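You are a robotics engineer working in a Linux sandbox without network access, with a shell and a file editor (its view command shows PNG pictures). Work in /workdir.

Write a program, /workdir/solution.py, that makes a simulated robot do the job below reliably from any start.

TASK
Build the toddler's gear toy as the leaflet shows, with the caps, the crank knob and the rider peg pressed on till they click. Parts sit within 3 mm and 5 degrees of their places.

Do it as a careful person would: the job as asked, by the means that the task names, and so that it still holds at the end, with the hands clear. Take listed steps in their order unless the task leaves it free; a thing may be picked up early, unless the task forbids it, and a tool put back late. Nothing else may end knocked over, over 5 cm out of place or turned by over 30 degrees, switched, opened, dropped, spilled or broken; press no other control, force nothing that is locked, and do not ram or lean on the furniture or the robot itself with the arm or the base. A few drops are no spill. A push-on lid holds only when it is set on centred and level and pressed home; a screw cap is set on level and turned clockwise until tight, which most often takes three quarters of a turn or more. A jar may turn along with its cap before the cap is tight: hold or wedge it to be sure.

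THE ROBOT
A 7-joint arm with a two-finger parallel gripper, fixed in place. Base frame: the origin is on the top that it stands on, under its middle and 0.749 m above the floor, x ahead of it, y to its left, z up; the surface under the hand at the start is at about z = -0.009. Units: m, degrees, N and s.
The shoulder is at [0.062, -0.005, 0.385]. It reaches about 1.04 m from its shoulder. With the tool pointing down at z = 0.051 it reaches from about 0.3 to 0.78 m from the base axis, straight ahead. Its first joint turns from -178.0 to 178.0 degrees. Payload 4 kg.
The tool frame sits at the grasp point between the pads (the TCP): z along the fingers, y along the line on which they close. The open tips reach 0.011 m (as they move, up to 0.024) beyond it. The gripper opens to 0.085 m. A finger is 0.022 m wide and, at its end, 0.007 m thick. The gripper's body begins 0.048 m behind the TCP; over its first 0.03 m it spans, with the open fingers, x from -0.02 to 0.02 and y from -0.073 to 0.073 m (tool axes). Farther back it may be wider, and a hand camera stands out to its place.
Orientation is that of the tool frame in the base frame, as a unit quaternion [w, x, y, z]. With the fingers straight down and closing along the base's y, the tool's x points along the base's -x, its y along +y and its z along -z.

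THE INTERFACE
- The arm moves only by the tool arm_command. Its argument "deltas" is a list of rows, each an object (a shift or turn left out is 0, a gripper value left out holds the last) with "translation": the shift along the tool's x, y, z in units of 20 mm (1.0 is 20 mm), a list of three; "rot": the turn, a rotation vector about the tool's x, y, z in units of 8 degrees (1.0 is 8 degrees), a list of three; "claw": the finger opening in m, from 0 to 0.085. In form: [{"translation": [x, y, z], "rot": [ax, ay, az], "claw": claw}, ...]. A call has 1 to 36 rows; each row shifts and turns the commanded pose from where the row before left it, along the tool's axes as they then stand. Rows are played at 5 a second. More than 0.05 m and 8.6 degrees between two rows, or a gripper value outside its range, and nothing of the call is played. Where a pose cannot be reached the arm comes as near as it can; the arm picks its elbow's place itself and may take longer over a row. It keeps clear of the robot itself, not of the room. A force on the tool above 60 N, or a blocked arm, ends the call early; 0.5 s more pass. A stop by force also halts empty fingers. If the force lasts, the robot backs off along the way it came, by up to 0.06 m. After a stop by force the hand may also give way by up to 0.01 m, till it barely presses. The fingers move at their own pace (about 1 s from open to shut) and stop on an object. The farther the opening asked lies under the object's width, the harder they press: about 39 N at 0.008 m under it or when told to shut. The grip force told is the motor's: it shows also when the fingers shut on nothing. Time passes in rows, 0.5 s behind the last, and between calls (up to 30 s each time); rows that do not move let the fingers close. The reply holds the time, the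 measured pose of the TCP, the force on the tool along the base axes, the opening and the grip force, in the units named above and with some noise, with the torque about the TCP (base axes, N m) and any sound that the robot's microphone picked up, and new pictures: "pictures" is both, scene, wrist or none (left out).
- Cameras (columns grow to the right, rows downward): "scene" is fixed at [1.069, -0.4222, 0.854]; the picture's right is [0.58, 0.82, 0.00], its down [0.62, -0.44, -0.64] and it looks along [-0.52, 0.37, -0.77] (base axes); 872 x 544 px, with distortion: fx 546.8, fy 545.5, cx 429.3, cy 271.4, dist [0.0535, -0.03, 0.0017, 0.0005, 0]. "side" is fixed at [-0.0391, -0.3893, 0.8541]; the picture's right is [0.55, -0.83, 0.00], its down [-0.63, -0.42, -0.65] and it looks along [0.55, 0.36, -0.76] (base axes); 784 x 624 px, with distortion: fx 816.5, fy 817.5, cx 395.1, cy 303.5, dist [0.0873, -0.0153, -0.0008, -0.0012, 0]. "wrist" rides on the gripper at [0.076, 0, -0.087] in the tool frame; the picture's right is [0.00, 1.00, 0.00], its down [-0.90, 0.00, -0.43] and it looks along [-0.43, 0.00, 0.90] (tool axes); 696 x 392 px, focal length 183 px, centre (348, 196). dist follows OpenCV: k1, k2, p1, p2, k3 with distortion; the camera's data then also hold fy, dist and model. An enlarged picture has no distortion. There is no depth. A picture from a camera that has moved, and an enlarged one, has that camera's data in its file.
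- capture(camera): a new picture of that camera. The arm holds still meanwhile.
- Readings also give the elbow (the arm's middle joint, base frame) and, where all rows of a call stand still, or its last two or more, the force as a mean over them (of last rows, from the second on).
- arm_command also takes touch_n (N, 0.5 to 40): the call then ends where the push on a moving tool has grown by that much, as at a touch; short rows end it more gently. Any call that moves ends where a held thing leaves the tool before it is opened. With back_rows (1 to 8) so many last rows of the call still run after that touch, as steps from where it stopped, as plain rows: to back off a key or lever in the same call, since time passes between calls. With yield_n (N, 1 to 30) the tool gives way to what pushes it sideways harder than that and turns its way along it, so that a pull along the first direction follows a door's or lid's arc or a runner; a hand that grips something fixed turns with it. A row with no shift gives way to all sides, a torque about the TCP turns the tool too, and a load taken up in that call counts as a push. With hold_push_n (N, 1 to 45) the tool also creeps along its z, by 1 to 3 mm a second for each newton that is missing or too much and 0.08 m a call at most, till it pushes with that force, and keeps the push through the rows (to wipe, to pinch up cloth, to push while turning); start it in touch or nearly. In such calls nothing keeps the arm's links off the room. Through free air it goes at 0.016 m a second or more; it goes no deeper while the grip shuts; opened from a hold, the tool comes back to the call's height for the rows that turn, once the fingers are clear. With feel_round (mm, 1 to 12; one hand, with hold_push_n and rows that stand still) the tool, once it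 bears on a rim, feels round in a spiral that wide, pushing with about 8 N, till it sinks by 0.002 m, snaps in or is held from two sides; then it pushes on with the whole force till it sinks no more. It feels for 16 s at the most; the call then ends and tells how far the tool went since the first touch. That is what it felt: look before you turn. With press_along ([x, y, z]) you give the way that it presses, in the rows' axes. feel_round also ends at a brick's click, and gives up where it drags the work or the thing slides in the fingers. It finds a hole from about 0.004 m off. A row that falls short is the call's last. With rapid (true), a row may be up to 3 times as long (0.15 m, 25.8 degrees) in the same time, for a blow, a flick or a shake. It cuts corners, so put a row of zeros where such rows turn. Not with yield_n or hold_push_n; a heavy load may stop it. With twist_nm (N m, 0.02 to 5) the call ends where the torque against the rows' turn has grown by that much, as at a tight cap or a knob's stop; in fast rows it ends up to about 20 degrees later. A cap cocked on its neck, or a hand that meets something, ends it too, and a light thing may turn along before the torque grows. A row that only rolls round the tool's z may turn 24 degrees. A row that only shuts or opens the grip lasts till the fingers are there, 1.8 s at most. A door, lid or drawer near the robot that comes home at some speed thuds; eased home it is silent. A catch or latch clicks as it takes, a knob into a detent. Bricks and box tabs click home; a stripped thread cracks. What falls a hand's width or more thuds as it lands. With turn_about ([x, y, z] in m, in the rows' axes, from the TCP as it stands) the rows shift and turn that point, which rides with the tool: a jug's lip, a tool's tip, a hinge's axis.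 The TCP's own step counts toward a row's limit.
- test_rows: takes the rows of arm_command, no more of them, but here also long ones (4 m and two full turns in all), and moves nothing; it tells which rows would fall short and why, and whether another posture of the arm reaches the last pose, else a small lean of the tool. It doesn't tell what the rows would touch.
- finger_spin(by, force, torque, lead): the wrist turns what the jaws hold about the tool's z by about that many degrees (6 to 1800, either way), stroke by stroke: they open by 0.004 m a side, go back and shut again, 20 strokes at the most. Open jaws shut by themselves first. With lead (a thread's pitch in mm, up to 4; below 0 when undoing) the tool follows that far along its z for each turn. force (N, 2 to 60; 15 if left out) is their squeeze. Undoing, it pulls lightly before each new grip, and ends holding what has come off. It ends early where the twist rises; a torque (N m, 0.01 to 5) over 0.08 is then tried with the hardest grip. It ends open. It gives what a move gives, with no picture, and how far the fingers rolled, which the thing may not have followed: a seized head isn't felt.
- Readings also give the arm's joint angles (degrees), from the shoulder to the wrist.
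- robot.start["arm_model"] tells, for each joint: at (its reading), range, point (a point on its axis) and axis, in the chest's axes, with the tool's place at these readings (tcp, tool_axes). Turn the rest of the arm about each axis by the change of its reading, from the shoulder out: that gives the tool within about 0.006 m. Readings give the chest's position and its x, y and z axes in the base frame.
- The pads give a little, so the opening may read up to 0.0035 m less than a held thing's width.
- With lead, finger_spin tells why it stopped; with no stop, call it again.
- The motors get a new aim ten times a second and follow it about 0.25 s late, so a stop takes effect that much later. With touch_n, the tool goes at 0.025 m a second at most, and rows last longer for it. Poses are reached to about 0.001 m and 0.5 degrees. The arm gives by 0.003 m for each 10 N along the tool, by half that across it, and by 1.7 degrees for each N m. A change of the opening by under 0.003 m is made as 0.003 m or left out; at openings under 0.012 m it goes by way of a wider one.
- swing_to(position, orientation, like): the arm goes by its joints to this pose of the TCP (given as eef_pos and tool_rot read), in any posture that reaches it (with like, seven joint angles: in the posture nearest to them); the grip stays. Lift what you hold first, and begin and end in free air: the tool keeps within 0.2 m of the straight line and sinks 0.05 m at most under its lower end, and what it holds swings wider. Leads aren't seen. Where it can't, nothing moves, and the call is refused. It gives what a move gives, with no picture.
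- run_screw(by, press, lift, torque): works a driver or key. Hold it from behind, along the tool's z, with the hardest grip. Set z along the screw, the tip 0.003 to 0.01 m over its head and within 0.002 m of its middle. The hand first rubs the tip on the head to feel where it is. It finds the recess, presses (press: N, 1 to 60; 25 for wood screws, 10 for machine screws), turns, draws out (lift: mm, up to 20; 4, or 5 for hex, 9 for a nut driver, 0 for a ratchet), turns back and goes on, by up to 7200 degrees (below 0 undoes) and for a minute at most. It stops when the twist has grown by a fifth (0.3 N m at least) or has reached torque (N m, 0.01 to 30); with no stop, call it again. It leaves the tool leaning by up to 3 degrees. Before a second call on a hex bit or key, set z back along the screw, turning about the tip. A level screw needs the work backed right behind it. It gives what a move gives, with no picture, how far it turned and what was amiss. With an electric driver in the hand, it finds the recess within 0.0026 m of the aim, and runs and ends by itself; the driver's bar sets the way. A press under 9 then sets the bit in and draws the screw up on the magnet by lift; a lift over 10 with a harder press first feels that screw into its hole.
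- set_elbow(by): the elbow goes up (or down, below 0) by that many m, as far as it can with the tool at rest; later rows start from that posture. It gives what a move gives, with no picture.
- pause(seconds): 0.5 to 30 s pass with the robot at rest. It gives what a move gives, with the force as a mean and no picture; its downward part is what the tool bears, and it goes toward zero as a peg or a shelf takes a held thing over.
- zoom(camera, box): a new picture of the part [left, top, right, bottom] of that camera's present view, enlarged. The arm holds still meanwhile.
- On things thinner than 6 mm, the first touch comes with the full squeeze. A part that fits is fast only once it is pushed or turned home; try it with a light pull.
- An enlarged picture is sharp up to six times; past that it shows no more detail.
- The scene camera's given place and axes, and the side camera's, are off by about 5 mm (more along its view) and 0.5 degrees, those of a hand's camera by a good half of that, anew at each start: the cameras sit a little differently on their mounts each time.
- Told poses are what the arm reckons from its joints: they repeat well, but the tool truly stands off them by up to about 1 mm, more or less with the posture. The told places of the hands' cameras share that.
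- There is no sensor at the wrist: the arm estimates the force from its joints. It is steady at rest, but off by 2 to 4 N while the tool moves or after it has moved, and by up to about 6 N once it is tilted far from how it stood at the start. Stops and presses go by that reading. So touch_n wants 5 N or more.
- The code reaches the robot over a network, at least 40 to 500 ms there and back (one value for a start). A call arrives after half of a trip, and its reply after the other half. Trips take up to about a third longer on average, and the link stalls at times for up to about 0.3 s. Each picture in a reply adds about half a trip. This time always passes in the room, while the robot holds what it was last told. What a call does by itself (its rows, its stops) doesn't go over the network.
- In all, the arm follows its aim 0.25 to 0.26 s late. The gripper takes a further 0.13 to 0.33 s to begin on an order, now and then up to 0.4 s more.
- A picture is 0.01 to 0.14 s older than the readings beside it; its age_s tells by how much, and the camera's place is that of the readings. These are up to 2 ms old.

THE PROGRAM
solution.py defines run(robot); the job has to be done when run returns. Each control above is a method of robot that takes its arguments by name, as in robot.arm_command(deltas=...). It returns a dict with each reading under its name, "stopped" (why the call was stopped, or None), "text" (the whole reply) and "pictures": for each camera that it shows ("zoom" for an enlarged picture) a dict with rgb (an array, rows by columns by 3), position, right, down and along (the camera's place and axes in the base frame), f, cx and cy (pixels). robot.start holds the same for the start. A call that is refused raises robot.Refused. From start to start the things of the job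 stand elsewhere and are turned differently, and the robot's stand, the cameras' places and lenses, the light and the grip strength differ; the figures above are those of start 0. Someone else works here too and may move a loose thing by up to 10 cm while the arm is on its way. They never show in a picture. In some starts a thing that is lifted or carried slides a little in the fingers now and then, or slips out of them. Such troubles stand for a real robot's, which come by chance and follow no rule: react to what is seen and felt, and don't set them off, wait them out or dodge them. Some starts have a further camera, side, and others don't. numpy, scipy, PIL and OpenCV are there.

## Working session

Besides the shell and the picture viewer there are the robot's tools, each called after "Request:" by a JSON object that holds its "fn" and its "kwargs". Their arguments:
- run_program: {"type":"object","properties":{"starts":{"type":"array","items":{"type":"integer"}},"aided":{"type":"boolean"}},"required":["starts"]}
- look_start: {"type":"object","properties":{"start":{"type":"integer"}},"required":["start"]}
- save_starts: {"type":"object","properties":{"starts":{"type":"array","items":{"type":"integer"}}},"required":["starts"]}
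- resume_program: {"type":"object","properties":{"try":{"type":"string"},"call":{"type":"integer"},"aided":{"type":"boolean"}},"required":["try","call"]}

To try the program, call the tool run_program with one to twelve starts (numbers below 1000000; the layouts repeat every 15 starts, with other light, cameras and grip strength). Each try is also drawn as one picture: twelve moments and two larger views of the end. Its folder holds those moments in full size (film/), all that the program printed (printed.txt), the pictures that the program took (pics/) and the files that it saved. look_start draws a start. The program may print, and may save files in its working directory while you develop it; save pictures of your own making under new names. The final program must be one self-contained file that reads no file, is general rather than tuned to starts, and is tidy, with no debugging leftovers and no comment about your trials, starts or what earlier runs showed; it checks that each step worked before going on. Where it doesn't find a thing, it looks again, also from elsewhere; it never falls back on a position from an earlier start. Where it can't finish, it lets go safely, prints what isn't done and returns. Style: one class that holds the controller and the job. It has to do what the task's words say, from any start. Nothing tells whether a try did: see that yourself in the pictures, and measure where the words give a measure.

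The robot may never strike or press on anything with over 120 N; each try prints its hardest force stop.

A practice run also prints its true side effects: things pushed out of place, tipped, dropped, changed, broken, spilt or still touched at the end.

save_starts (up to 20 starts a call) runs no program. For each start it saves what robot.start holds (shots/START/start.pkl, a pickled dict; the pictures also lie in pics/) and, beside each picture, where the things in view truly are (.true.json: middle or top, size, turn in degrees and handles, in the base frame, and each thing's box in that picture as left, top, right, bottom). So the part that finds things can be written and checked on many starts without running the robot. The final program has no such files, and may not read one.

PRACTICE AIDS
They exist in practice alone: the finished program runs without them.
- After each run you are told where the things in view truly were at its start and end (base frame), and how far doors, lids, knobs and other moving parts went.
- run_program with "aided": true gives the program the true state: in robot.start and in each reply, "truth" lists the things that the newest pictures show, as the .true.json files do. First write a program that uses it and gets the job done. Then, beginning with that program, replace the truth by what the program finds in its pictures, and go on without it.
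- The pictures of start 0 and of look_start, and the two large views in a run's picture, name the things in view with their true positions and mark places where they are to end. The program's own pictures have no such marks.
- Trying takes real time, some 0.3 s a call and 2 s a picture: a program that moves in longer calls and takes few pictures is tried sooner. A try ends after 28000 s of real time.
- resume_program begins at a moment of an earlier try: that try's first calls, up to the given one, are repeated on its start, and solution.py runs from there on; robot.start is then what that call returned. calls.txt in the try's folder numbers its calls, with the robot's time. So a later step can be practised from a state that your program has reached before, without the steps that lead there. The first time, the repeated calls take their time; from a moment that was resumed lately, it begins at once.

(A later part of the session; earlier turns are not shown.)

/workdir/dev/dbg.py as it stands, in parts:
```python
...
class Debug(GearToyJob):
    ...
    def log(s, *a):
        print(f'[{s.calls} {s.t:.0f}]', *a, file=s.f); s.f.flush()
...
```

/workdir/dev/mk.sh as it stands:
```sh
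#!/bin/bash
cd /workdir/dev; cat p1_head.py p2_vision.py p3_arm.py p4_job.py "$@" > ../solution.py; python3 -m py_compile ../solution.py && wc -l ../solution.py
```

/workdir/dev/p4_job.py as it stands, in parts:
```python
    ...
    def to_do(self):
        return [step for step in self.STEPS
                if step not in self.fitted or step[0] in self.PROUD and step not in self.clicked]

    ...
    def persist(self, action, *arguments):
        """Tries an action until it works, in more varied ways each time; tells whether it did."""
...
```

```bash
cd /workdir/dev; sed -n 1,340p p4_job.py
```

```text
    # ---------------------------------------------------------------- looking round

    def label(self, name):
        return f"{name} gear" if name in self.TEETH else name

    def look_at(self, point, distance=110.0, ahead=35.0, attitude=None):
        """Brings the hand camera to where it sees a point, as nearly in the given attitude as it can."""
        yaws, tilts, distances = self.grid(np.arange(0, 360, 15), np.arange(-60, 61, 10), (distance, distance + 50))
        tools = self.shift(*point) @ self.downward(yaws, tilts) @ self.shift(-ahead, 0, -distances)
        joints, _, costs = self.stroke_postures(tools, tools)
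        sight = (tools @ self.camera_in_hand)[:, :3, 3] - point
        if attitude is None:
            costs += np.degrees(np.arccos(sight[:, 2] / norm(sight, axis=1))) / 20 + abs(joints[:, 6]) / 150
        else:
            costs += np.degrees(Rotation.from_matrix(tools[:, :3, :3] @ attitude[:3, :3].T).magnitude()) / 12
        rays = np.r_[point, 0] + np.c_[sight, np.zeros(len(sight))][:, None] * np.linspace(0.3, 1, 12)[:, None]
        solids = self.obstacles()
        room = np.minimum(*self.room_for(joints, tools, self.carried_balls(), solids))
        costs += (distances - distance) / 50 - np.minimum(room, 35) / 10 - np.minimum(self.clearance(rays, solids), 25) / 4
        costs[room < 15] = np.inf
        if not np.isfinite(costs).any():
            raise RuntimeError("the hand can't get to a place to look from")
        self.travel(tools[costs.argmin()], joints[costs.argmin()])

    def park(self, aside=0.0):
        """Raises the arm high over the table."""
        joints = np.array([np.clip(self.joints[0] + aside, -60, 60), 8, 0, 92, 0, 80, np.clip(self.joints[6], -160, 160)])
        self.travel(self.forward(joints[None])[2][0], joints)

    def survey(self):
        """Finds the board and the leaflet roughly, in the fixed cameras' pictures."""
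        for aside in (0, -25, 50, -25):
            views = [self.capture(camera) for camera in self.fixed_cameras]
            for view in views:
                self.balance(view, self.on_level(view, view.centre, self.table))
            boards = [(view, board) for view in views for board in [self.spot_board(view)] if board is not None]
            if boards:
                view, self.board = boards[0]
                self.leaflet = self.spot_leaflet([view])
                return views
            self.park(aside)
        raise RuntimeError("the board is nowhere to be seen")

    def get_ready(self):
        """Measures the board, and by it the table's height and how the cameras sit."""
        self.mounts = {camera: np.eye(4) for camera in self.lenses}
        fixed_views, views = self.survey(), []
        bearing = np.degrees(np.arctan2(*(self.board[:2, 3] - self.shoulder[:2])[::-1]))
        side = np.sign(self.joints[6]) or 1
        for yaw, tilt in ((130, 0), (70, 35), (0, -10), (-80, 30)):
            self.look_at(self.board[:3, 3], 130, 50, self.downward(bearing + side * yaw, tilt))
            if not views:
                wide = self.capture("wrist")
                self.balance(wide, self.board[:3, 3] - (0, 0, self.BOARD_HEIGHT))
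                board = self.spot_board(wide)
                if board is None:
                    raise RuntimeError("the hand camera doesn't show the board")
                self.board = board
            views.append(self.zoom(self.board[:3, 3], 125))
            board, support = self.refine("board", self.board, views, (6, 6, 6, 0.05, 0.05, 2), 6, calibrate=len(views) > 1)
            if support < 0.8:
                raise RuntimeError("the board isn't where it was seen")
            self.board, self.table = board, board[2, 3] - self.BOARD_HEIGHT
        for view in fixed_views:
            seen = self.spot_board(view)
            if seen is not None and norm(self.board[:3, 3] - seen[:3, 3]) < 45:
                view.pose = self.shift(*self.board[:3, 3] - seen[:3, 3]) @ view.pose
                self.mounts[view.camera] = inv(view.told) @ view.pose
        self.leaflet = self.spot_leaflet(fixed_views)
        self.notice(fixed_views)
        corners = self.moved(self.board, self.grid(*[(-half, half) for half in self.BOARD_HALF], [0]).T)
        self.table_points = [np.zeros(3), *corners, *self.moved(self.leaflet, self.LEAFLET)]
        self.table_points += [part.pose[:3, 3] for name in self.COLOURS for part in self.candidates(name)[:1]]

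    def candidates(self, name):
        return sorted((part for part in self.loose if part.name == name), key=lambda part: -part.overlap)

    def notice(self, views):
        """Brings the list of loose parts up to date with what the views show."""
        names = {name for name, colour in self.STEPS if (name, colour) not in self.fitted}
        seen = [part for view in views for name in sorted(names)
                for part in self.spot(name, self.without_lookalikes(view, name))]

        def among(part, others, within):
            return any(other.name == part.name and within > norm(
                self.middle(part.name, part.pose) - self.middle(other.name, other.pose)) for other in others)

        def in_plain_sight(part):
            points = self.middle(part.name, part.pose) + self.circle(self.reach_of(part.name), 0, 12)[:, :3]
            return any(self.shows(view, points).all() and self.is_near(view, points[0]) for view in views)

        parts = []
        for part in sorted(seen, key=lambda part: -part.overlap):
            if not among(part, parts, 22) and not among(part, self.ruled_out, 15):
                parts.append(part)
        self.loose = parts + [part for part in self.loose if not among(part, parts, 30) and not in_plain_sight(part)]

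    def glance(self):
        self.notice([self.capture(camera) for camera in self.fixed_cameras])

    def close_up(self, part, margin):
        """An enlarged picture of a loose part and a margin round it."""
        view = self.zoom(self.middle(part.name, part.pose), self.reach_of(part.name) + margin)
        return self.without_lookalikes(view, part.name)

    def measure(self, part):
        """Measures a loose part in an enlarged picture; tells whether it is what it seemed to be."""
        name, middle = part.name, self.middle(part.name, part.pose)
        view = self.close_up(part, 22)
        near = [other for other in self.spot(name, view) if norm((self.middle(name, other.pose) - middle)[:2]) < 30]
        fits = [self.refine(name, guess, [view], (3, 3, 0.2, 0.1, 0.1, 8)) for guess in (near + [part])[0].guesses]
        pose, support = max(fits, key=lambda fit: fit[1])
        part.views, part.tilted = [view], support < 0.75 or self.on_board(middle)
        if part.tilted:
            guesses = [part.pose] + [pose for pose, _ in fits]
            if near:
                guesses += [pose for _, pose in self.match(name, near[0].blob, view, self.tumbled(name)[:, None])[:8]]
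            axes = self.sight_axes(view, middle)
            fits = [self.locate(name, guess, view, (3, 3, 10, 5, 5, 8), (2, 2, 14, 7, 7, 6), axes) for guess in guesses]
            best = max(fits, key=lambda fit: fit[1])
            part.tilted = best[1] > support + 0.05
            pose, support = best if part.tilted else (pose, support)
        pose = self.turned_to_pin(name, pose, view)
        if support < 0.62 or pose is None:
            return False
        part.pose = pose
        if part.tilted:
            self.look_at(self.middle(name, pose), attitude=self.downward(self.yaw_of(self.tool), -20))
        return not part.tilted or self.measure_again(part)

    def measure_again(self, part):
        """Measures a loose part more closely with a new picture; tells whether it is still there."""
        view, middle = self.close_up(part, 8), self.middle(part.name, part.pose)
        if part.tilted:
            axes, spread = self.sight_axes(part.views[0], middle), (2, 2, 4, 4, 4, 2)
            pose, support = self.locate(part.name, part.pose, view, spread, (2, 2, 6, 6, 6, 3), axes)
        else:
            axes, spread = None, (2, 2, 1, 0.1, 0.1, 2)
            pose, support = self.locate(part.name, part.pose, view, (2, 2, 0.2, 0.1, 0.1, 2), (2, 2, 1, 0.1, 0.1, 3))
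        if support < 0.6 or norm(self.middle(part.name, pose) - middle) > (12 if part.tilted else 5):
            return False
        part.views.append(view)
        part.pose = self.refine(part.name, pose, part.views[-2:], spread, 1.0, axes)[0]
        return True

    def lookouts(self):
        """Looks over the table from one place after another."""
        yield
        self.glance()
        yield
        self.park()
        self.glance()
        yield
        places = self.grid((200, 480, 760), (0, -280, 280), [self.table]).T
        for place in [self.board[:3, 3], *places]:
            try:
                self.look_at(place, 200)
            except RuntimeError:
                continue
            self.notice([self.capture("wrist")])
            yield

    def find(self, name):
        """A loose part of a kind, measured from close by."""
        self.ruled_out = []
        for _ in self.lookouts():
            for _ in range(6):
                if not self.candidates(name):
                    break
                part = min(self.candidates(name), key=lambda part: norm(part.pose[:3, 3] - self.tool[:3, 3]) / 2000 - part.overlap)
                place = self.middle(name, part.pose)
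                try:
                    self.look_at(place)
                except RuntimeError:
                    self.loose.remove(part)
                    continue
                self.notice([self.capture("wrist")])
                near = [other for other in self.candidates(name) if norm(self.middle(name, other.pose) - place) < 45]
                part = (near + [part])[0]
                self.loose = [other for other in self.loose if other is not part]
                if self.measure(part):
                    self.loose = [other for other in self.loose if other.name != name or name == "cap"] + [part]
                    self.table_points.append(part.pose[:3, 3])
                    return part
                self.ruled_out.append(part)
        raise RuntimeError(f"the {self.label(name)} is nowhere to be seen")

    # ---------------------------------------------------------------- planning grips

    def seat(self, name, colour):
        """Where a part belongs, in the base frame."""
        peg = self.board @ self.shift(*self.PEGS[colour])
        if name == "cap":
            return peg @ self.shift(z=self.CAP_SEAT)
        if name not in self.TEETH:
            return self.board @ self.fitted[colour, colour] @ self.shift(self.PIN_RADIUS[colour], 0, self.GEAR_FACE)
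        yaw, train = self.PIN_BEARING.get(name, 0.0), list(self.TEETH)
        if name != train[0]:
            driver = train[train.index(name) - 1]
            bearing = np.degrees(np.arctan2(*np.subtract(self.PEGS[name], self.PEGS[driver])[::-1]))
            phase = (bearing - self.yaw_of(self.fitted[driver, driver])) * self.TEETH[driver] / 360
            pitch = 360 / self.TEETH[name]
            yaw += self.wrapped(bearing + 180 - (0.5 - phase) * pitch - yaw, pitch)
        return peg @ self.turn(self.Z, yaw)

    def spins(self, name):
        """The turns about its axis that leave a part looking the same."""
        count = 1 if name in self.PIN_RADIUS else self.TEETH.get(name, 24)
        return self.turn(self.Z, np.arange(count) * 360 / count)

    def pad_places(self, part):
        """Where the pads can lie on a part: on its round band, or across three teeth of a toppled gear.

        Gives the pads' poses, points along the line that they would squeeze, a cost for each and the width.
        """
        name, (radius, low, high), lean = part.name, self.band(part.name), self.lean_of(part.pose)
        by_teeth = name in self.TEETH and lean > self.TOPPLED
        yaws, tilts = self.grid(np.arange(0, 360, 360 / self.TEETH[name] if by_teeth else 11.25),
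                                np.arange(0 if by_teeth else -180, 180, 7.5))
        corner = self.PAD_HALF * (abs(np.cos(np.radians(tilts))) + abs(np.sin(np.radians(tilts))))
        width, line, costs = 2 * radius, 0.0, np.zeros(len(yaws))
        if by_teeth:
            width, line, low, high, tilts = self.THREE_TEETH, self.gear_outline(name)[9, 0], 0, low, -tilts
            pads = self.shift(line - 9 + corner, 0, high / 2)
        elif name in self.TEETH:
            pads, costs = self.shift(z=low + 3 + corner), abs(self.wrapped(yaws - 22.5, 45)) / 8
        else:
            yaws += self.uphill(part.pose)
            pads = self.shift(-np.sign(tilts) * np.maximum(corner + 3 - radius, 0) * (lean > 60), 0, (low + high) / 2)
        frames = part.pose @ self.turn(self.Z, yaws)
        squeezed = self.moved(frames, [(line, 0, z + 0.5) for z in range(low, high)])
        return frames @ pads @ self.downward(0, tilts), squeezed, costs, width

    def grips(self, part, ease, skew=0.0):
        """The ways of gripping a loose part, cheapest first; skew turns the jaws off square."""
        pads, squeezed, costs, width = self.pad_places(part)
        aside, back, room = ease
        opening = width + (room if width != self.THREE_TEETH else 8) + 0.7 * abs(skew)
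        pads[:, :3, :3] = self.turn(self.Z, skew)[:3, :3] @ pads[:, :3, :3]
        pads = pads @ self.shift(aside, 0, -back)
        lowest = pads[:, 2, 3] - abs(pads[:, 2, :3]) @ (self.PAD_HALF, opening / 2 + 7, self.PAD_HALF)
        floor = self.table + self.BOARD_HEIGHT * self.on_board(part.pose[:3, 3])
        pads[:, 2, 3] += np.maximum(floor + 3 - lowest, 0)
        squeezed = self.moved(inv(pads), squeezed)
        gripped = ((abs(squeezed[..., 0]) < self.PAD_HALF) & (squeezed[..., 2] < self.PAD_HALF)).sum(1)
        slant, roll = 180 - self.lean_of(pads), np.degrees(np.arcsin(abs(pads[:, 2, 1]).clip(0, 1)))
        costs = costs + slant / 25 + roll / 5 + np.maximum(8 - gripped, 0) / 4
        usable = (slant < self.MOST_SLANT) & (gripped >= 4) & (roll < 35)
        if not usable.any():
            return []
        tools = pads[usable] @ self.shift(z=self.PAD_HALF - self.tip_reach(width))
        solids = self.obstacles(without=part)
        own = self.solids(part.name, part.pose, 0) if width != self.THREE_TEETH else []
        joints, strokes = self.stroke_costs(tools, self.PICK_HOVER, ((opening, solids + own), (width, solids + own[2:])))
        costs = costs[usable] + strokes
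        return [Record(tool=tools[k], joints=joints[k], cost=costs[k], opening=opening, width=width)
                for k in np.argsort(costs) if np.isfinite(costs[k])]

    def stroke_costs(self, tools, hover, checks):
        """The upper postures and the costs of coming straight down to tool poses.

        checks holds pairs of an opening and the solids that the hand has to miss with it.
        """
        below, above, costs = self.stroke_postures(tools, self.shift(z=hover) @ tools)
        least = 1.5 if self.held is None else -0.5
        for opening, solids in checks:
            for share in (0, 0.35, 1):
                open_to = np.isfinite(costs)
                if open_to.any():
                    room, height = self.room_for((below + share * (above - below))[open_to],
                                                 self.shift(z=share * hover) @ tools[open_to], self.hand_balls(opening), solids)
                    costs[open_to] += np.where(np.minimum(room + 0.5, height) > least, np.clip(1 - room / 8, 0, 1) / 2, np.inf)
        return above, costs

    def placing(self, in_hand, width, goals, without=None):
        """The cheapest of the goal poses for a part that sits in the hand in a given way, or None."""
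        goals = goals[180 - self.lean_of(goals @ inv(in_hand)) < self.MOST_SLANT + 6 * (self.held is not None)]
        if not len(goals):
            return None
        tools, solids = goals @ inv(in_hand), self.obstacles(without)
        joints, costs = self.stroke_costs(tools, self.SEAT_HOVER, ((width + self.RELEASE, solids), (width, solids)))
        costs += (180 - self.lean_of(tools)) / 25 + 10 * abs(tools[:, 2, 1])
        best = costs.argmin()
        return Record(goal=goals[best], joints=joints[best], cost=costs[best]) if np.isfinite(costs[best]) else None

    def plan(self, part, grips, goals):
        """The cheapest grip by which a part can be brought to one of the goal poses, or None."""
        grips = [grip for grip in grips
                 if 180 - self.lean_of(goals @ (inv(part.pose) @ grip.tool)).max() < self.MOST_SLANT]
        best, least = None, np.inf
        for count, grip in enumerate(grips[:150]):
            if grip.cost > least or best is not None and count > 40:
                break
            placing = self.placing(inv(grip.tool) @ part.pose, grip.width, goals, part)
            if placing is not None and grip.cost + placing.cost < least:
                best, least = grip, grip.cost + placing.cost
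        return best

    def free_spots(self, name, near, without=None):
        """A few places on the table, in easy reach, with room for a part and the hand."""
        places = self.grid(np.arange(100, 760, 20), np.arange(-600, 601, 20), [self.table]).T
        hull = cv2.convexHull(np.array(self.table_points, np.float32)[:, :2].copy())
        inside = np.array([cv2.pointPolygonTest(hull, (x, y), True) for x, y, _ in places])
        balls = np.c_[places + (0, 0, 8), np.full(len(places), self.reach_of(name))]
        room = self.clearance(balls[:, None], self.obstacles(without))
        span = norm(places[:, :2] - self.shoulder[:2], axis=1)
        costs = (norm(places[:, :2] - near[:2], axis=1) / 300 + np.maximum(abs(span - 450) - 120, 0) / 30
                 - room / 15 + np.maximum(self.extent(name)[0] - inside, 0) / 15)
        costs[(room < 12) | (inside < 0)] = np.inf
        spots = []
        while len(spots) < 4 and np.isfinite(costs).any():
            spots.append(places[costs.argmin()])
            costs[norm(places - spots[-1], axis=1) < 70] = np.inf
        if not spots:
            raise RuntimeError(f"there is no free place to put the {self.label(name)} down")
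        return self.shift(*np.transpose(spots))

    def table_goals(self, name, pose, rests, without=None):
        """Poses at free places near a pose, in which a part rests in one of the given ways."""
        spots = self.free_spots(name, pose[:3, 3], without)[:, None] @ self.turn(self.Z, np.arange(0, 360, 30))
        return (spots[:, :, None] @ rests).reshape(-1, 4, 4)

    def regrips(self, part, ease, grips):
        """Ways to put a part down so that it lies better, as pairs of grips and resting poses."""
        name = part.name
        yield grips, np.eye(4)[None]
        if name in self.TEETH:
            for lean in (30, 45, 60, 68):
                yield grips, self.on_edge(name, lean)
        else:
            if abs(self.lean_of(part.pose) - 90) > 20:
                yield grips, self.lying(name, 0) @ self.turn(self.Z, -self.uphill(part.pose)) @ self.spins(name)[::3]
            for skew in (0, 15, -15, 30, -30, 45, -45):
                yield self.grips(part, ease, skew), self.lying(name, [0]) @ self.turn(self.Z, -self.uphill(part.pose))

    def choose(self, part, colour, most_slant):
        """A grip for a part, and how to rest it on the table first; None for that if it can go straight on."""
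        for ease in self.EASES:
            grips = self.grips(part, ease)
            square = [grip for grip in grips if 180 - self.lean_of(inv(part.pose) @ grip.tool) < most_slant
```

```bash
cd /workdir/dev; sed -n 341,670p p4_job.py
```

```text
                      and grip.width != self.THREE_TEETH]
            grip = self.plan(part, square, self.seat(part.name, colour) @ self.spins(part.name))
            if grip is not None:
                return grip, None
            for options, rests in self.regrips(part, ease, grips):
                grip = self.plan(part, options, self.table_goals(part.name, part.pose, rests, part))
                if grip is not None:
                    return grip, rests
        raise RuntimeError(f"the hand can't get at the {self.label(part.name)}")

    # ---------------------------------------------------------------- handling parts

    def pick(self, part, grip):
        """Grips a loose part and lifts it, checking on the way that it hasn't been moved."""
        name, in_hand = part.name, inv(grip.tool) @ part.pose
        self.grip(grip.opening)
        self.travel(self.shift(z=self.PICK_HOVER) @ grip.tool, grip.joints)
        if not self.measure_again(part):
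            raise RuntimeError(f"the {self.label(name)} isn't where it was seen")
        if self.glide(part.pose @ inv(in_hand), 5, touch_n=8)["stopped"]:
            raise RuntimeError(f"the fingers met something on their way to the {self.label(name)}")
        if not self.measure_again(part):
            raise RuntimeError(f"the {self.label(name)} isn't between the fingers")
        self.grip(0)
        if name in self.TEETH:
            self.square_up(part, grip.opening)
        if abs(self.opening - grip.width) > 4:
            self.grip(grip.opening)
            raise RuntimeError(f"the fingers didn't get the {self.label(name)}")
        self.loose = [other for other in self.loose if other is not part]
        self.held = Record(name=name, pose=inv(self.tool) @ part.pose, width=grip.width, mishaps=0)
        self.glide(self.shift(z=self.PICK_HOVER) @ self.tool, 10)

    def square_up(self, part, opening):
        """Grips a gear anew till the pads lie on two of its hub's eight flats, where it can't twist."""
        flats, misfit, turned, grip = np.arange(-22, 23), 0.0, 0, inv(part.pose) @ self.tool
        for _ in range(3):
            if not self.HUB_FLATS + 0.4 < self.opening < self.HUB_CORNERS + 1:
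                return
            widths = self.HUB_CORNERS * np.cos(np.radians(22.5 - abs(self.wrapped(flats - turned, 45))))
            misfit = misfit + (widths - self.opening) ** 2
            turned = flats[misfit.argmin()]
            tool = part.pose @ self.turn(self.Z, turned) @ grip
            if np.isinf(self.stroke_costs(tool[None], self.PICK_HOVER, [(opening, self.obstacles(part))])[1][0]):
                return
            self.grip(opening)
            self.glide(tool)
            self.grip(0)

    def measure_held(self):
        """Measures how the part sits in the fingers; gives how far it has slid in them."""
        name, expected = self.held.name, self.tool @ self.held.pose
        view = self.zoom(self.middle(name, expected), self.reach_of(name) + 8)
        pose, support = self.locate(name, expected, view, (0.4, 0.5, 0.15, 0.5, 1, 1), (4, 0.5, 4, 3, 10, 8), self.tool)
        ends = [(0, 0, 0), (0, 0, max(self.extent(name)))]
        slid = norm(self.moved(pose, ends) - self.moved(expected, ends), axis=1).max()
        if support < (0.5 if slid < 3 else 0.6):
            raise RuntimeError(f"the {self.label(name)} sits oddly in the fingers")
        self.held.pose = inv(self.tool) @ pose
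        return slid

    def hover_over(self, goals, measured=True):
        """Brings the held part over the best of the goal poses, and gives that."""
        for _ in range(4):
            placing = self.placing(self.held.pose, self.held.width, goals)
            if placing is None:
                break
            self.travel(self.shift(z=self.SEAT_HOVER) @ placing.goal @ inv(self.held.pose), placing.joints)
            if not measured or self.measure_held() < 4:
                return placing.goal
        raise RuntimeError(f"the {self.label(self.held.name)} can't be put there as it is held")

    def carry(self, goal, height, step):
        """Moves the held part straight to a height over a goal pose; tells whether it touched something."""
        return bool(self.glide(self.shift(z=height) @ goal @ inv(self.held.pose), step, touch_n=7)["stopped"])

    def release(self):
        """Lets the held part go and lifts the hand off it; gives it as a loose part."""
        part, self.held = self.leave(self.held.name, self.tool @ self.held.pose), None
        self.grip(self.opening + self.RELEASE)
        self.glide(self.shift(z=self.SEAT_HOVER) @ self.tool, 10)
        return part

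    def set_down(self, rests, measured=True):
        """Rests the held part in one of the given ways at a free place on the table."""
        goal = self.hover_over(self.table_goals(self.held.name, self.tool @ self.held.pose, rests), measured)
        self.carry(goal, 12, 5)
        self.carry(goal, -0.5 if measured else -15, 3)
        self.release()

    def put_aside(self):
        """Sets the held part down upright, or else by touch and tilted just as it is."""
        try:
            self.set_down(np.eye(4)[None])
        except RuntimeError:
            if self.held is None:
                raise
            rest = self.tool @ self.held.pose
            balls = self.placed(rest, self.part_balls(self.held.name))
            rest[:3, 3] = 0, 0, rest[2, 3] - (balls[:, 2] - balls[:, 3]).min() + 5
            self.set_down(rest[None], measured=False)

    def leave(self, name, pose):
        """Enters a part as lying loose at a pose."""
        self.loose.append(Record(name=name, pose=pose, overlap=1.5, views=[], guesses=[pose]))
        return self.loose[-1]

    def find_board(self):
        """Finds the board anew once it has been moved."""
        self.park()
        for view in [self.capture(camera) for camera in self.fixed_cameras][::-1]:
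            board = self.spot_board(view)
            self.board = self.board if board is None else board
        self.look_at(self.board[:3, 3], 150, 75)
        board = self.spot_board(self.capture("wrist"))
        if board is not None:
            view = self.zoom(board[:3, 3], 125)
            self.board = self.locate("board", board, view, (3, 3, 0.2, 0.03, 0.03, 1), (5, 5, 0.1, 0.01, 0.01, 2))[0]

    def measure_board(self, colour, part_name, part_pose):
        """Measures the board, and how its gears are turned, round a peg and past the part for it."""
        view = self.zoom(self.moved(self.board, [(*self.PEGS[colour], 12)])[0], 85)
        self.hide(view, part_name, part_pose)
        for (name, _), pose in self.fitted.items():
            if name not in self.TEETH:
                self.hide(view, name, self.board @ pose)
        gears = {}
        for gear in self.TEETH:
            if (gear, gear) in self.fitted and len(self.edges(gear, self.board @ self.fitted[gear, gear], view)) > 50:
                pose, support = self.locate(gear, self.board @ self.fitted[gear, gear], view,
                                            (1, 1, 0.05, 0.05, 0.05, 3), (1, 1, 0.05, 0.05, 0.05, 60 / self.TEETH[gear]))
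                if support > 0.65:
                    gears[gear] = self.turn_gear(gear, pose)
        board, support = self.locate("board", self.board, view, (2, 2, 0.2, 0.03, 0.03, 0.3), (3, 3, 0.1, 0.01, 0.01, 1))
        if support < (0.35 if gears else 0.6):
            self.find_board()
            raise RuntimeError("the board wasn't where it had been")
        self.board = board
        self.fitted.update({(gear, gear): inv(board) @ pose for gear, pose in gears.items()})

    def turn_gear(self, gear, pose):
        """Notes how far a gear on the board has turned, taking the nearest tooth; gives its pose."""
        change = self.yaw_of(inv(self.board @ self.fitted[gear, gear]) @ pose)
        turned = self.wrapped(change, 360 / self.TEETH[gear])
        peg = self.shift(*self.PEGS[gear])
        for name, colour in self.fitted:
            if colour == gear:
                self.fitted[name, colour] = peg @ self.turn(self.Z, turned) @ inv(peg) @ self.fitted[name, colour]
        self.fitted[gear, gear] = peg @ self.turn(self.Z, self.yaw_of(self.fitted[gear, gear]))
        return pose @ self.turn(self.Z, turned - change)

    def enter_if_seated(self, part, colour):
        """Enters a loose part as fitted if it stands on its seat; tells whether it does."""
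        offset = part.pose[:3, 3] - self.seat(part.name, colour)[:3, 3]
        if norm(offset[:2]) > 5 or abs(offset[2] - self.PROUD.get(part.name, 0) / 2) > 4.5 or self.lean_of(part.pose) > 8:
            return False
        pose = inv(self.board) @ part.pose
        if part.name in self.TEETH:
            pose = self.shift(*self.PEGS[colour]) @ self.turn(self.Z, self.yaw_of(pose))
        self.fitted[part.name, colour] = pose
        self.loose = [other for other in self.loose if other is not part]
        return True

    def is_seated(self, part, colour):
        """Looks whether a part stands on its seat, and if so enters it as fitted."""
        view = self.zoom(self.middle(part.name, part.pose), self.reach_of(part.name) + 8)
        part.pose, support = self.locate(part.name, part.pose, view, (0.7, 0.7, 1.5, 1, 1, 3), (1, 1, 3, 2, 2, 6))
        return support > 0.55 and self.has_colour(part.name, part.pose, view) and self.enter_if_seated(part, colour)

    def check_seated(self, part, colour):
        if not self.is_seated(part, colour):
            raise RuntimeError(f"the {self.label(part.name)} doesn't sit right")

    def put_on(self, colour):
        """Slides the held part onto its peg or pin and lets go."""
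        name = self.held.name
        if name in self.TEETH:
            placing = self.placing(self.held.pose, self.held.width, self.seat(name, colour) @ self.spins(name))
            attitude = None if placing is None else placing.goal @ inv(self.held.pose)
            self.look_at(self.seat(name, colour)[:3, 3], 100, self.extent(name)[0] + 15, attitude)
            self.measure_board(colour, name, self.tool @ self.held.pose)
        spin = inv(self.seat(name, colour)) @ self.hover_over(self.seat(name, colour) @ self.spins(name))
        if name not in self.TEETH:
            self.measure_board(colour, name, self.tool @ self.held.pose)
        self.clicked.discard(self.step)
        self.slide_on(self.seat(name, colour) @ spin)
        part = self.release()
        if name in self.TEETH:
            self.measure_board(colour, name, part.pose)
        self.check_seated(part, colour)

    def slide_on(self, goal):
        """Lowers the held part over its peg or pin, feeling round for it where it catches."""
        name, proud = self.held.name, self.PROUD.get(self.held.name, 0)
        if name in self.TEETH:
            mouth, engaged = self.PEG_HEIGHT, self.GEAR_FACE + 3
        else:
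            mouth, engaged = self.PIN_TOP - self.GEAR_FACE, max(proud + 2, 5)

        def height():
            return 0.0 if self.step in self.clicked else (self.tool @ self.held.pose)[2, 3] - goal[2, 3]

        if self.carry(goal, mouth + 6, 5) or self.carry(goal, mouth + 2, 2):
            raise RuntimeError(f"the {self.label(name)} met something over its seat")
        idle = self.force
        self.carry(goal, max(proud - 1, 0), 3)
        for width in (2, 4):
            if height() > engaged and self.measure_held() < 3:
                self.command("arm_command", deltas=[{}] * 3, hold_push_n=8, feel_round=width,
                             press_along=(-self.tool[2, :3]).tolist())
        for twist in (0, 0.1, -0.1):
            if name in self.TEETH and 4 < height() < engaged:
                self.glide(self.shift(z=engaged - 1 - height()) @ self.tool)
                self.measure_held()
                meshing = goal @ self.turn(self.Z, twist * 360 / self.TEETH[name])
                self.carry(meshing, engaged - 1, 2)
                self.carry(meshing, 0, 3)
        self.command("pause", seconds=0.5)
        if height() > engaged:
            raise RuntimeError(f"the {self.label(name)} doesn't slide on")
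        self.press(idle, self.HELD_PRESS.get(name, 0), (height() + 4) * (name in self.HELD_PRESS))

    def press_home(self, name, colour):
        """Presses on a fitted part's top with the shut fingertips till it clicks."""
        pose = self.board @ self.fitted[name, colour]
        top = self.moved(pose, [(0, 0, self.extent(name)[1] + 4)])[0]
        yaws, tilts = self.grid(self.yaw_of(self.tool) + np.arange(0, 360, 15), np.arange(-40, 41, 5))
        tips = self.shift(np.sign(tilts) * self.PAD_HALF, 0, -self.tip_reach(0))
        tools = self.shift(*top) @ self.downward(yaws, tilts) @ tips
        joints, costs = self.stroke_costs(tools, 25, [(0, self.obstacles())])
        best = np.argmin(costs + abs(tilts) / 5)
        if not np.isfinite(costs[best]):
            raise RuntimeError(f"the fingertips can't get at the {name}")
        self.travel(self.shift(z=25) @ tools[best], joints[best])
        self.grip(0)
        self.glide(tools[best], 5, touch_n=8)
        hardest = self.press(self.force, self.FULL_PRESS, 25)
        self.glide(self.shift(z=40) @ self.tool, 10)
        del self.fitted[name, colour]
        self.check_seated(self.leave(name, self.seat(name, colour)), colour)
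        if hardest > self.FULL_PRESS and self.step not in self.clicked:
            print(f"No click was heard from the {name} at the {colour} peg, but it is pressed as hard as any fit needs.")
            self.clicked.add(self.step)
        if self.step not in self.clicked:
            raise RuntimeError(f"the {name} didn't click")

    def fit_part(self, name, colour):
        """Fetches a part and puts it on, by way of the table where it needs another grip."""
        for most_slant in (50 if name in self.TEETH else 25, 50, self.MOST_SLANT, self.MOST_SLANT):
            if self.held is None:
                part = self.find(name)
                if self.enter_if_seated(part, colour):
                    return
                grip, rests = self.choose(part, colour, most_slant)
                self.pick(part, grip)
                if rests is not None:
                    self.set_down(rests)
                    continue
            self.put_on(colour)
            return
        raise RuntimeError(f"the {self.label(name)} can't be gripped so that it goes on")

    def do_step(self, name, colour):
        self.step = name, colour
        if self.held is not None and (self.held.name != name or self.step in self.fitted):
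            self.put_aside()
        if self.step not in self.fitted:
            self.fit_part(name, colour)
        if self.step in self.to_do():
            self.press_home(name, colour)

    def to_do(self):
        return [step for step in self.STEPS
                if step not in self.fitted or step[0] in self.PROUD and step not in self.clicked]

    def recover(self):
        """Lifts the hand clear after a mishap and looks round; a second mishap with one grip ends that grip."""
        if self.tool[2, 3] < self.table + 110:
            self.glide(self.shift(z=40) @ self.tool, touch_n=15)
        if self.table_points:
            self.glance()
        if self.lost_at is not None:
            place, self.lost_at = self.lost_at, None
            self.look_at(place, 170)
            self.notice([self.capture("wrist")])
        if self.held is not None:
            self.held.mishaps += 1
            if self.held.mishaps > 1:
                self.put_aside()
        if self.held is None and self.step in self.STEPS and self.step[0] == "cap" and self.step not in self.fitted:
            fallen_on = Record(name="cap", pose=self.seat(*self.step))
            self.look_at(fallen_on.pose[:3, 3], attitude=self.downward(self.yaw_of(self.tool), -20))
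            self.is_seated(fallen_on, self.step[1])

    def persist(self, action, *arguments):
        """Tries an action until it works, in more varied ways each time; tells whether it did."""
        for attempt in range(self.ATTEMPTS):
            self.variety = 0.4 * max(attempt - 1, 0)
            try:
                if attempt:
                    self.recover()
                action(*arguments)
                return True
            except (RuntimeError, self.robot.Refused) as trouble:
                print(f"Trouble: {trouble}.")
        return False

    def withdraw(self):
        if self.held is not None:
            self.put_aside()
        self.park()

    def build(self):
        if self.persist(self.get_ready):
            for _ in range(3 * len(self.STEPS)):
                if not self.to_do() or not self.persist(self.do_step, *self.to_do()[0]):
                    break
        self.persist(self.withdraw)
        for name, colour in self.to_do():
            print(f"Not done: the {self.label(name)} at the {colour} peg.")


def run(robot):
    GearToyJob(robot).build()
```

```bash
cd /workdir/runs; ls | tail -20; for s in 19 21 18 24 28; do echo == $s; ls 017_start$s | grep state | tr '\n' ' '; echo; grep -n "DROP\|=====" 017_start$s/log.txt | cut -c1-150; done; cat ../dev/lg ../dev/sh ../dev/off.py ../dev/ed.py
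```

```text
014_start2
014_start3
014_start7
014_start8
015_start0
016_start1
016_start10
016_start12
016_start13
016_start14
016_start4
016_start5
016_start6
016_start9
017_start15
017_start18
017_start19
017_start21
017_start24
017_start28
== 19
state133.pkl state15.pkl state163.pkl state191.pkl state214.pkl state232.pkl state251.pkl state270.pkl state289.pkl state41.pkl state71.pkl state95.pkl 
16:[15 31] ===== red red
38:[33 71] DROP red [296.66   7.89  75.89] yaw -95.5 lean 2.8 False
47:[41 84] ===== red red
92:[71 136] ===== yellow yellow
112:[87 171] DROP yellow [342.92 171.01  54.41] yaw 14.5 lean 2.3 False
121:[95 182] ===== yellow yellow
176:[133 254] ===== blue blue
214:[163 301] ===== green green
249:[191 346] ===== orange orange
269:[207 378] DROP orange [ 489.77 -122.89  110.56] yaw 48.6 lean 0.3 True
277:[214 386] ===== orange orange
310:[232 417] ===== orange orange
344:[251 454] ===== orange orange
378:[270 495] ===== orange orange
412:[289 533] ===== orange orange
== 21
state109.pkl state140.pkl state164.pkl state183.pkl state19.pkl state201.pkl state220.pkl state243.pkl state47.pkl state79.pkl 
20:[19 37] ===== red red
52:[47 82] ===== yellow yellow
90:[79 136] ===== blue blue
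127:[109 183] ===== green green
165:[140 233] ===== orange orange
186:[157 265] DROP orange [ 375.18 -254.75  119.47] yaw 24.9 lean 0.6 True
194:[164 274] ===== orange orange
228:[183 307] ===== orange orange
261:[201 342] ===== orange orange
295:[220 381] ===== orange orange
333:[243 441] ===== orange orange
== 18
state124.pkl state147.pkl state15.pkl state180.pkl state211.pkl state239.pkl state261.pkl state290.pkl state304.pkl state330.pkl state337.pkl state44.pkl state74.pkl state95.pkl 
16:[15 27] ===== red red
49:[44 79] ===== yellow yellow
85:[74 129] ===== blue blue
103:[88 151] DROP blue [392.31 291.67 119.26] yaw -2.7 lean 0.7 True
111:[95 158] ===== blue blue
158:[124 201] ===== green green
177:[139 228] DROP green [590.71 192.71  83.66] yaw 124.3 lean 1.6 False
186:[147 243] ===== green green
238:[180 294] ===== orange orange
281:[211 340] ===== purple purple
319:[239 381] ===== cap red
340:[254 408] DROP cap [362.16 264.6   91.72] yaw -5.7 lean 0.2 True
348:[261 415] ===== cap red
387:[290 487] ===== cap red
404:[304 501] ===== cap red
439:[330 552] ===== cap red
447:[337 565] ===== cap red
== 24
state102.pkl state131.pkl state166.pkl state18.pkl state197.pkl state230.pkl state261.pkl state281.pkl state324.pkl state330.pkl state336.pkl state342.pkl state348.pkl state354.pkl state40.pkl state76.pkl 
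19:[18 35] ===== red red
38:[33 65] DROP red [404.76 104.36  86.49] yaw -10.1 lean 7.7 False
46:[40 77] ===== red red
97:[76 128] ===== yellow yellow
119:[94 164] DROP yellow [233.99 209.08  54.69] yaw 16.1 lean 2.1 False
128:[102 173] ===== yellow yellow
163:[131 221] ===== blue blue
206:[166 278] ===== green green
244:[197 324] ===== orange orange
286:[230 373] ===== purple purple
328:[261 416] ===== cap red
347:[274 440] DROP cap [ 434.79 -105.13   85.72] yaw 20.2 lean 1.2 True
355:[281 448] ===== cap red
408:[324 513] ===== cap yellow
417:[330 517] ===== cap yellow
426:[336 522] ===== cap yellow
435:[342 526] ===== cap yellow
444:[348 532] ===== cap yellow
453:[354 535] ===== cap yellow
== 28
state123.pkl state157.pkl state16.pkl state180.pkl state209.pkl state235.pkl state261.pkl state289.pkl state317.pkl state338.pkl state377.pkl state38.pkl state417.pkl state457.pkl state477.pkl state568.pkl state617.pkl state626.pkl state635.pkl state644.pkl state655.pkl state666.pkl state70.pkl state98.pkl 
17:[16 31] ===== red red
36:[31 62] DROP red [383.68  56.79  90.32] yaw -14.2 lean 0.1 False
44:[38 70] ===== red red
91:[70 127] ===== yellow yellow
123:[98 184] ===== yellow yellow
145:[116 217] DROP yellow [365.55  -2.09  71.4 ] yaw 35.3 lean 2.7 False
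153:[123 227] ===== yellow yellow
204:[157 290] ===== blue blue
231:[180 330] ===== blue blue
266:[209 369] ===== green green
289:[228 403] DROP green [ 491.82 -297.43  105.53] yaw 48.5 lean 0.5 True
297:[235 413] ===== green green
341:[261 452] ===== orange orange
377:[289 496] ===== purple purple
412:[317 539] ===== cap red
432:[331 563] DROP cap [409.07 -65.56  87.15] yaw -9.1 lean 0.2 True
440:[338 570] ===== cap red
489:[377 625] ===== cap yellow
538:[417 682] ===== cap blue
588:[457 738] ===== cap green
607:[470 759] DROP cap [ 593.09 -278.2    87.84] yaw 1.1 lean 0.8 False
615:[477 766] ===== cap green
740:[568 920] ===== cap orange
798:[617 1000] ===== cap purple
823:[626 1011] ===== cap purple
848:[635 1024] ===== cap purple
873:[644 1037] ===== cap purple
900:[655 1057] ===== cap purple
927:[666 1079] ===== cap purple
#!/bin/bash
awk -v a=$2 -v b=$3 '{n=substr($1,2)+0; if(n>=a&&n<=b)print}' /workdir/runs/$1/log.txt | grep -v -E "measure_board (red|yellow|blue|green|orange|purple)" | sed -E 's/ +/ /g; s/\[ /[/g; s/ \]/]/g' | cut -c1-${4:-190}
#!/bin/bash
/workdir/dev/lg $1 $2 $3 400 | grep -v -E "/swing|/travel" | sed -E 's/(put_on|fit_part|do_step)\///g; s/stopped in row/TOUCH/; s/the force on the tool changed by as much a//;s/the tool went since the first touch//; s/it sank and bears again, or is held from t/sank/; s/ g [0-9.]+//' | cut -c1-${4:-150}
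import sys,pickle,json,glob,time,types
exec(open('/workdir/dev/p1_head.py').read()+open('/workdir/dev/p2_vision.py').read()+open('/workdir/dev/p3_arm.py').read()+(open('/workdir/dev/p4_job.py').read() if glob.glob('/workdir/dev/p4_job.py') else ''))
np.set_printoptions(precision=2,suppress=True,linewidth=200)
def job(s):
    st=pickle.load(open(f'/workdir/shots/{s}/start.pkl','rb')); return GearToyJob(types.SimpleNamespace(start=st))
def pic(run,n):
    f=glob.glob(f'/workdir/runs/{run}/pics/{n:03d}_*.png')[0]; d=json.load(open(f[:-4]+'.json')); d['rgb']=cv2.imread(f)[...,::-1]; return d
def wview(j,run,n,opening=85):
    j.opening=opening; return j.view_of(pic(run,n),'wrist')
def draw(j,name,pose,v,fn,k=2,edges=None):
    im=v.rgb.copy(); im[v.free==0]=im[v.free==0]*.7+(0,0,60); im=cv2.resize(im,None,fx=k,fy=k,interpolation=cv2.INTER_CUBIC).clip(0,255).astype(np.uint8)
    e=j.edges(name,pose,v) if edges is None else edges
    for p in j.project(v,j.moved(pose,e[:,:3])): cv2.circle(im,tuple(np.round(((p+.5)*k-.5)*16).astype(int)),16,(0,255,255),-1,cv2.LINE_AA,4)
    cv2.imwrite(fn,im[...,::-1])
import re,os
class Run:
    """a finished try: pictures by call number, logged fits and states"""
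    def __init__(r,name):
        r.name=name; d=r.d=f'/workdir/runs/{name}'
        calls=[int(l.split()[0]) for l in open(d+'/calls.txt') if 'zoom' in l or 'capture' in l]
        pics=sorted(int(os.path.basename(f).split('_')[0]) for f in glob.glob(d+'/pics/*.png') if not os.path.basename(f).startswith('000'))
        r.pic=dict(zip(calls,pics)); r.fits=[]; r.at={}; o=85; q=None
        for l in open(d+'/log.txt'):
            m=re.match(r'\[(\d+) ',l)
            if not m: continue
            n=int(m[1]); m=re.search(r' o ([\d.]+) g [-\d.]+ (\[[^\]\']*\])?',l)
            if m: o=float(m[1]); q=np.array(m[2][1:-1].split(),float) if m[2] else q
            r.at[n]=r.at[n+1]=(o,q)
            m=re.search(r'o(\d+) (\S+) (\w+) sup ([\d.]+) \[([^\]]*)\] yaw (\S+) lean (\S+)',l)
            if m: r.fits.append(Record(call=n,o=m[1],who=m[2],name=m[3],sup=float(m[4]),p=np.array(m[5].split(),float),yaw=float(m[6]),lean=float(m[7])))
        r.states=sorted(int(f.split('state')[-1][:-4]) for f in glob.glob(d+'/state*'))
    def job(r,n):
        j=GearToyJob(types.SimpleNamespace(start=pickle.load(open(r.d+'/start.pkl','rb'))))
        k=[s for s in r.states if s<n]
        if k: j.__dict__.update(pickle.load(open(f'{r.d}/state{k[-1]}.pkl','rb')))
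        if n in r.at:
            j.opening,q=r.at[n]; j.joints=j.joints if q is None else q
        return j
    def view(r,j,n,cam='wrist'):
        if n in r.at:
            j.opening,q=r.at[n]; j.joints=j.joints if q is None else q
        if cam!='wrist': j.tool=j.forward(j.joints[None])[2][0]
        v=j.view_of(pic(r.name,r.pic[n]),cam); j.tool=v.tool; return v
import re
class F:
    def __init__(s,n): s.n='/workdir/dev/'+n; s.s=open(s.n).read()
    def __enter__(s): return s
    def __exit__(s,*a):
        if a[0] is None: open(s.n,'w').write(s.s)
    def rep(s,a,b):
        assert s.s.count(a)==1,(s.s.count(a),a); s.s=s.s.replace(a,b)
    def fn(s,name,text):
        m=re.search(r'(    @\w+\n)?    def '+name+r'\(.*?\n(?=\n(    def |    @|    # ---|\ndef )|\n*\Z)',s.s,re.S); assert m,name
        s.s=s.s[:m.start()]+(text.lstrip('\n') if text else '')+s.s[m.end()+(not text):]
```

```bash
cd /workdir/dev; cat > x2.py <<'E'


CANDS = [('017_start19', 214), ('017_start21', 164), ('017_start18', 261), ('017_start24', 324), ('017_start28', 617)]
def run(robot):
    def t_of(run, n):
        for l in open(f'/workdir/runs/{run}/log.txt'):
            if l.startswith(f'[{n} '): t = float(l.split()[1][:-1])
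        return t
    name, n = min(CANDS, key=lambda c: abs(t_of(*c) - robot.start['time']))
    print(name, n, robot.start['time'])
    job = Debug(robot, f'/workdir/runs/{name}/state{n}.pkl')
    job.step = job.to_do()[0]
    job.persist(job.recover)
    for _ in range(STEPS_TO_RUN):
        if not job.to_do() or not job.persist(job.do_step, *job.to_do()[0]): break
    job.persist(job.withdraw)
    print('END', 14 - len(job.to_do()), 'of 14, t', job.t, 'calls', job.calls)
STEPS_TO_RUN = 1
E
./mk.sh dbg.py x2.py
```

```text
1724 ../solution.py
```

Request:
{"fn": "resume_program", "kwargs": {"try": "017_start19", "call": 214}}

```text
start 19: the program ran to its end; ended at 528 s after 78 calls; force stops 0; side effects: none; picture: runs/018_start19/film.png
truly, at the start (base frame, m): gear board middle [0.485, -0.034, 0.021], turned -35.0 degrees; toy gear middle [0.249, 0.061, 0.005], turned -127.0 degrees; toy gear middle [0.172, 0.22, 0.005], turned 111.0 degrees; toy gear middle [0.342, 0.181, 0.005], turned -52.0 degrees; toy gear middle [0.756, -0.308, 0.005], turned 74.0 degrees; toy gear middle [0.451, -0.287, 0.005], turned 117.0 degrees; toy gear middle [0.807, -0.102, 0.005], turned -162.0 degrees; peg cap middle [0.396, 0.256, 0.001], turned -97.0 degrees; peg cap middle [0.362, -0.181, 0.001], turned -100.0 degrees; peg cap middle [0.575, 0.071, 0.001], turned 137.0 degrees; peg cap middle [0.71, -0.053, 0.001], turned -23.0 degrees; peg cap middle [0.686, 0.051, 0.001], turned 73.0 degrees; peg cap middle [0.651, -0.226, 0.001], turned -19.0 degrees; crank knob middle [0.336, -0.104, 0.004], turned 154.0 degrees; rider peg middle [0.531, -0.237, 0.005], turned -56.0 degrees; leaflet middle [0.664, 0.237, 0.125], turned -35.0 degrees
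truly, at the end (base frame, m): gear board middle [0.485, -0.034, 0.021], turned -35.0 degrees; toy gear middle [0.399, 0.01, 0.027], turned -35.0 degrees; toy gear middle [0.468, 0.031, 0.027], turned 53.0 degrees; toy gear middle [0.484, -0.028, 0.027], turned -55.0 degrees; toy gear middle [0.477, -0.09, 0.027], turned 6.0 degrees; toy gear middle [0.532, -0.108, 0.027], turned 88.0 degrees; toy gear middle [0.807, -0.102, 0.005], turned -162.0 degrees; peg cap middle [0.396, 0.256, 0.001], turned -97.0 degrees; peg cap middle [0.362, -0.181, 0.001], turned -100.0 degrees; peg cap middle [0.575, 0.071, 0.001], turned 137.0 degrees; peg cap middle [0.71, -0.053, 0.001], turned -23.0 degrees; peg cap middle [0.686, 0.051, 0.001], turned 73.0 degrees; peg cap middle [0.651, -0.226, 0.001], turned -19.0 degrees; crank knob middle [0.336, -0.104, 0.004], turned 154.0 degrees; rider peg middle [0.531, -0.237, 0.005], turned -56.0 degrees
017_start19 214 386.0
230 Trouble: the orange gear slipped out of the fingers.
END 5 of 14, t 527.8 calls 291
```

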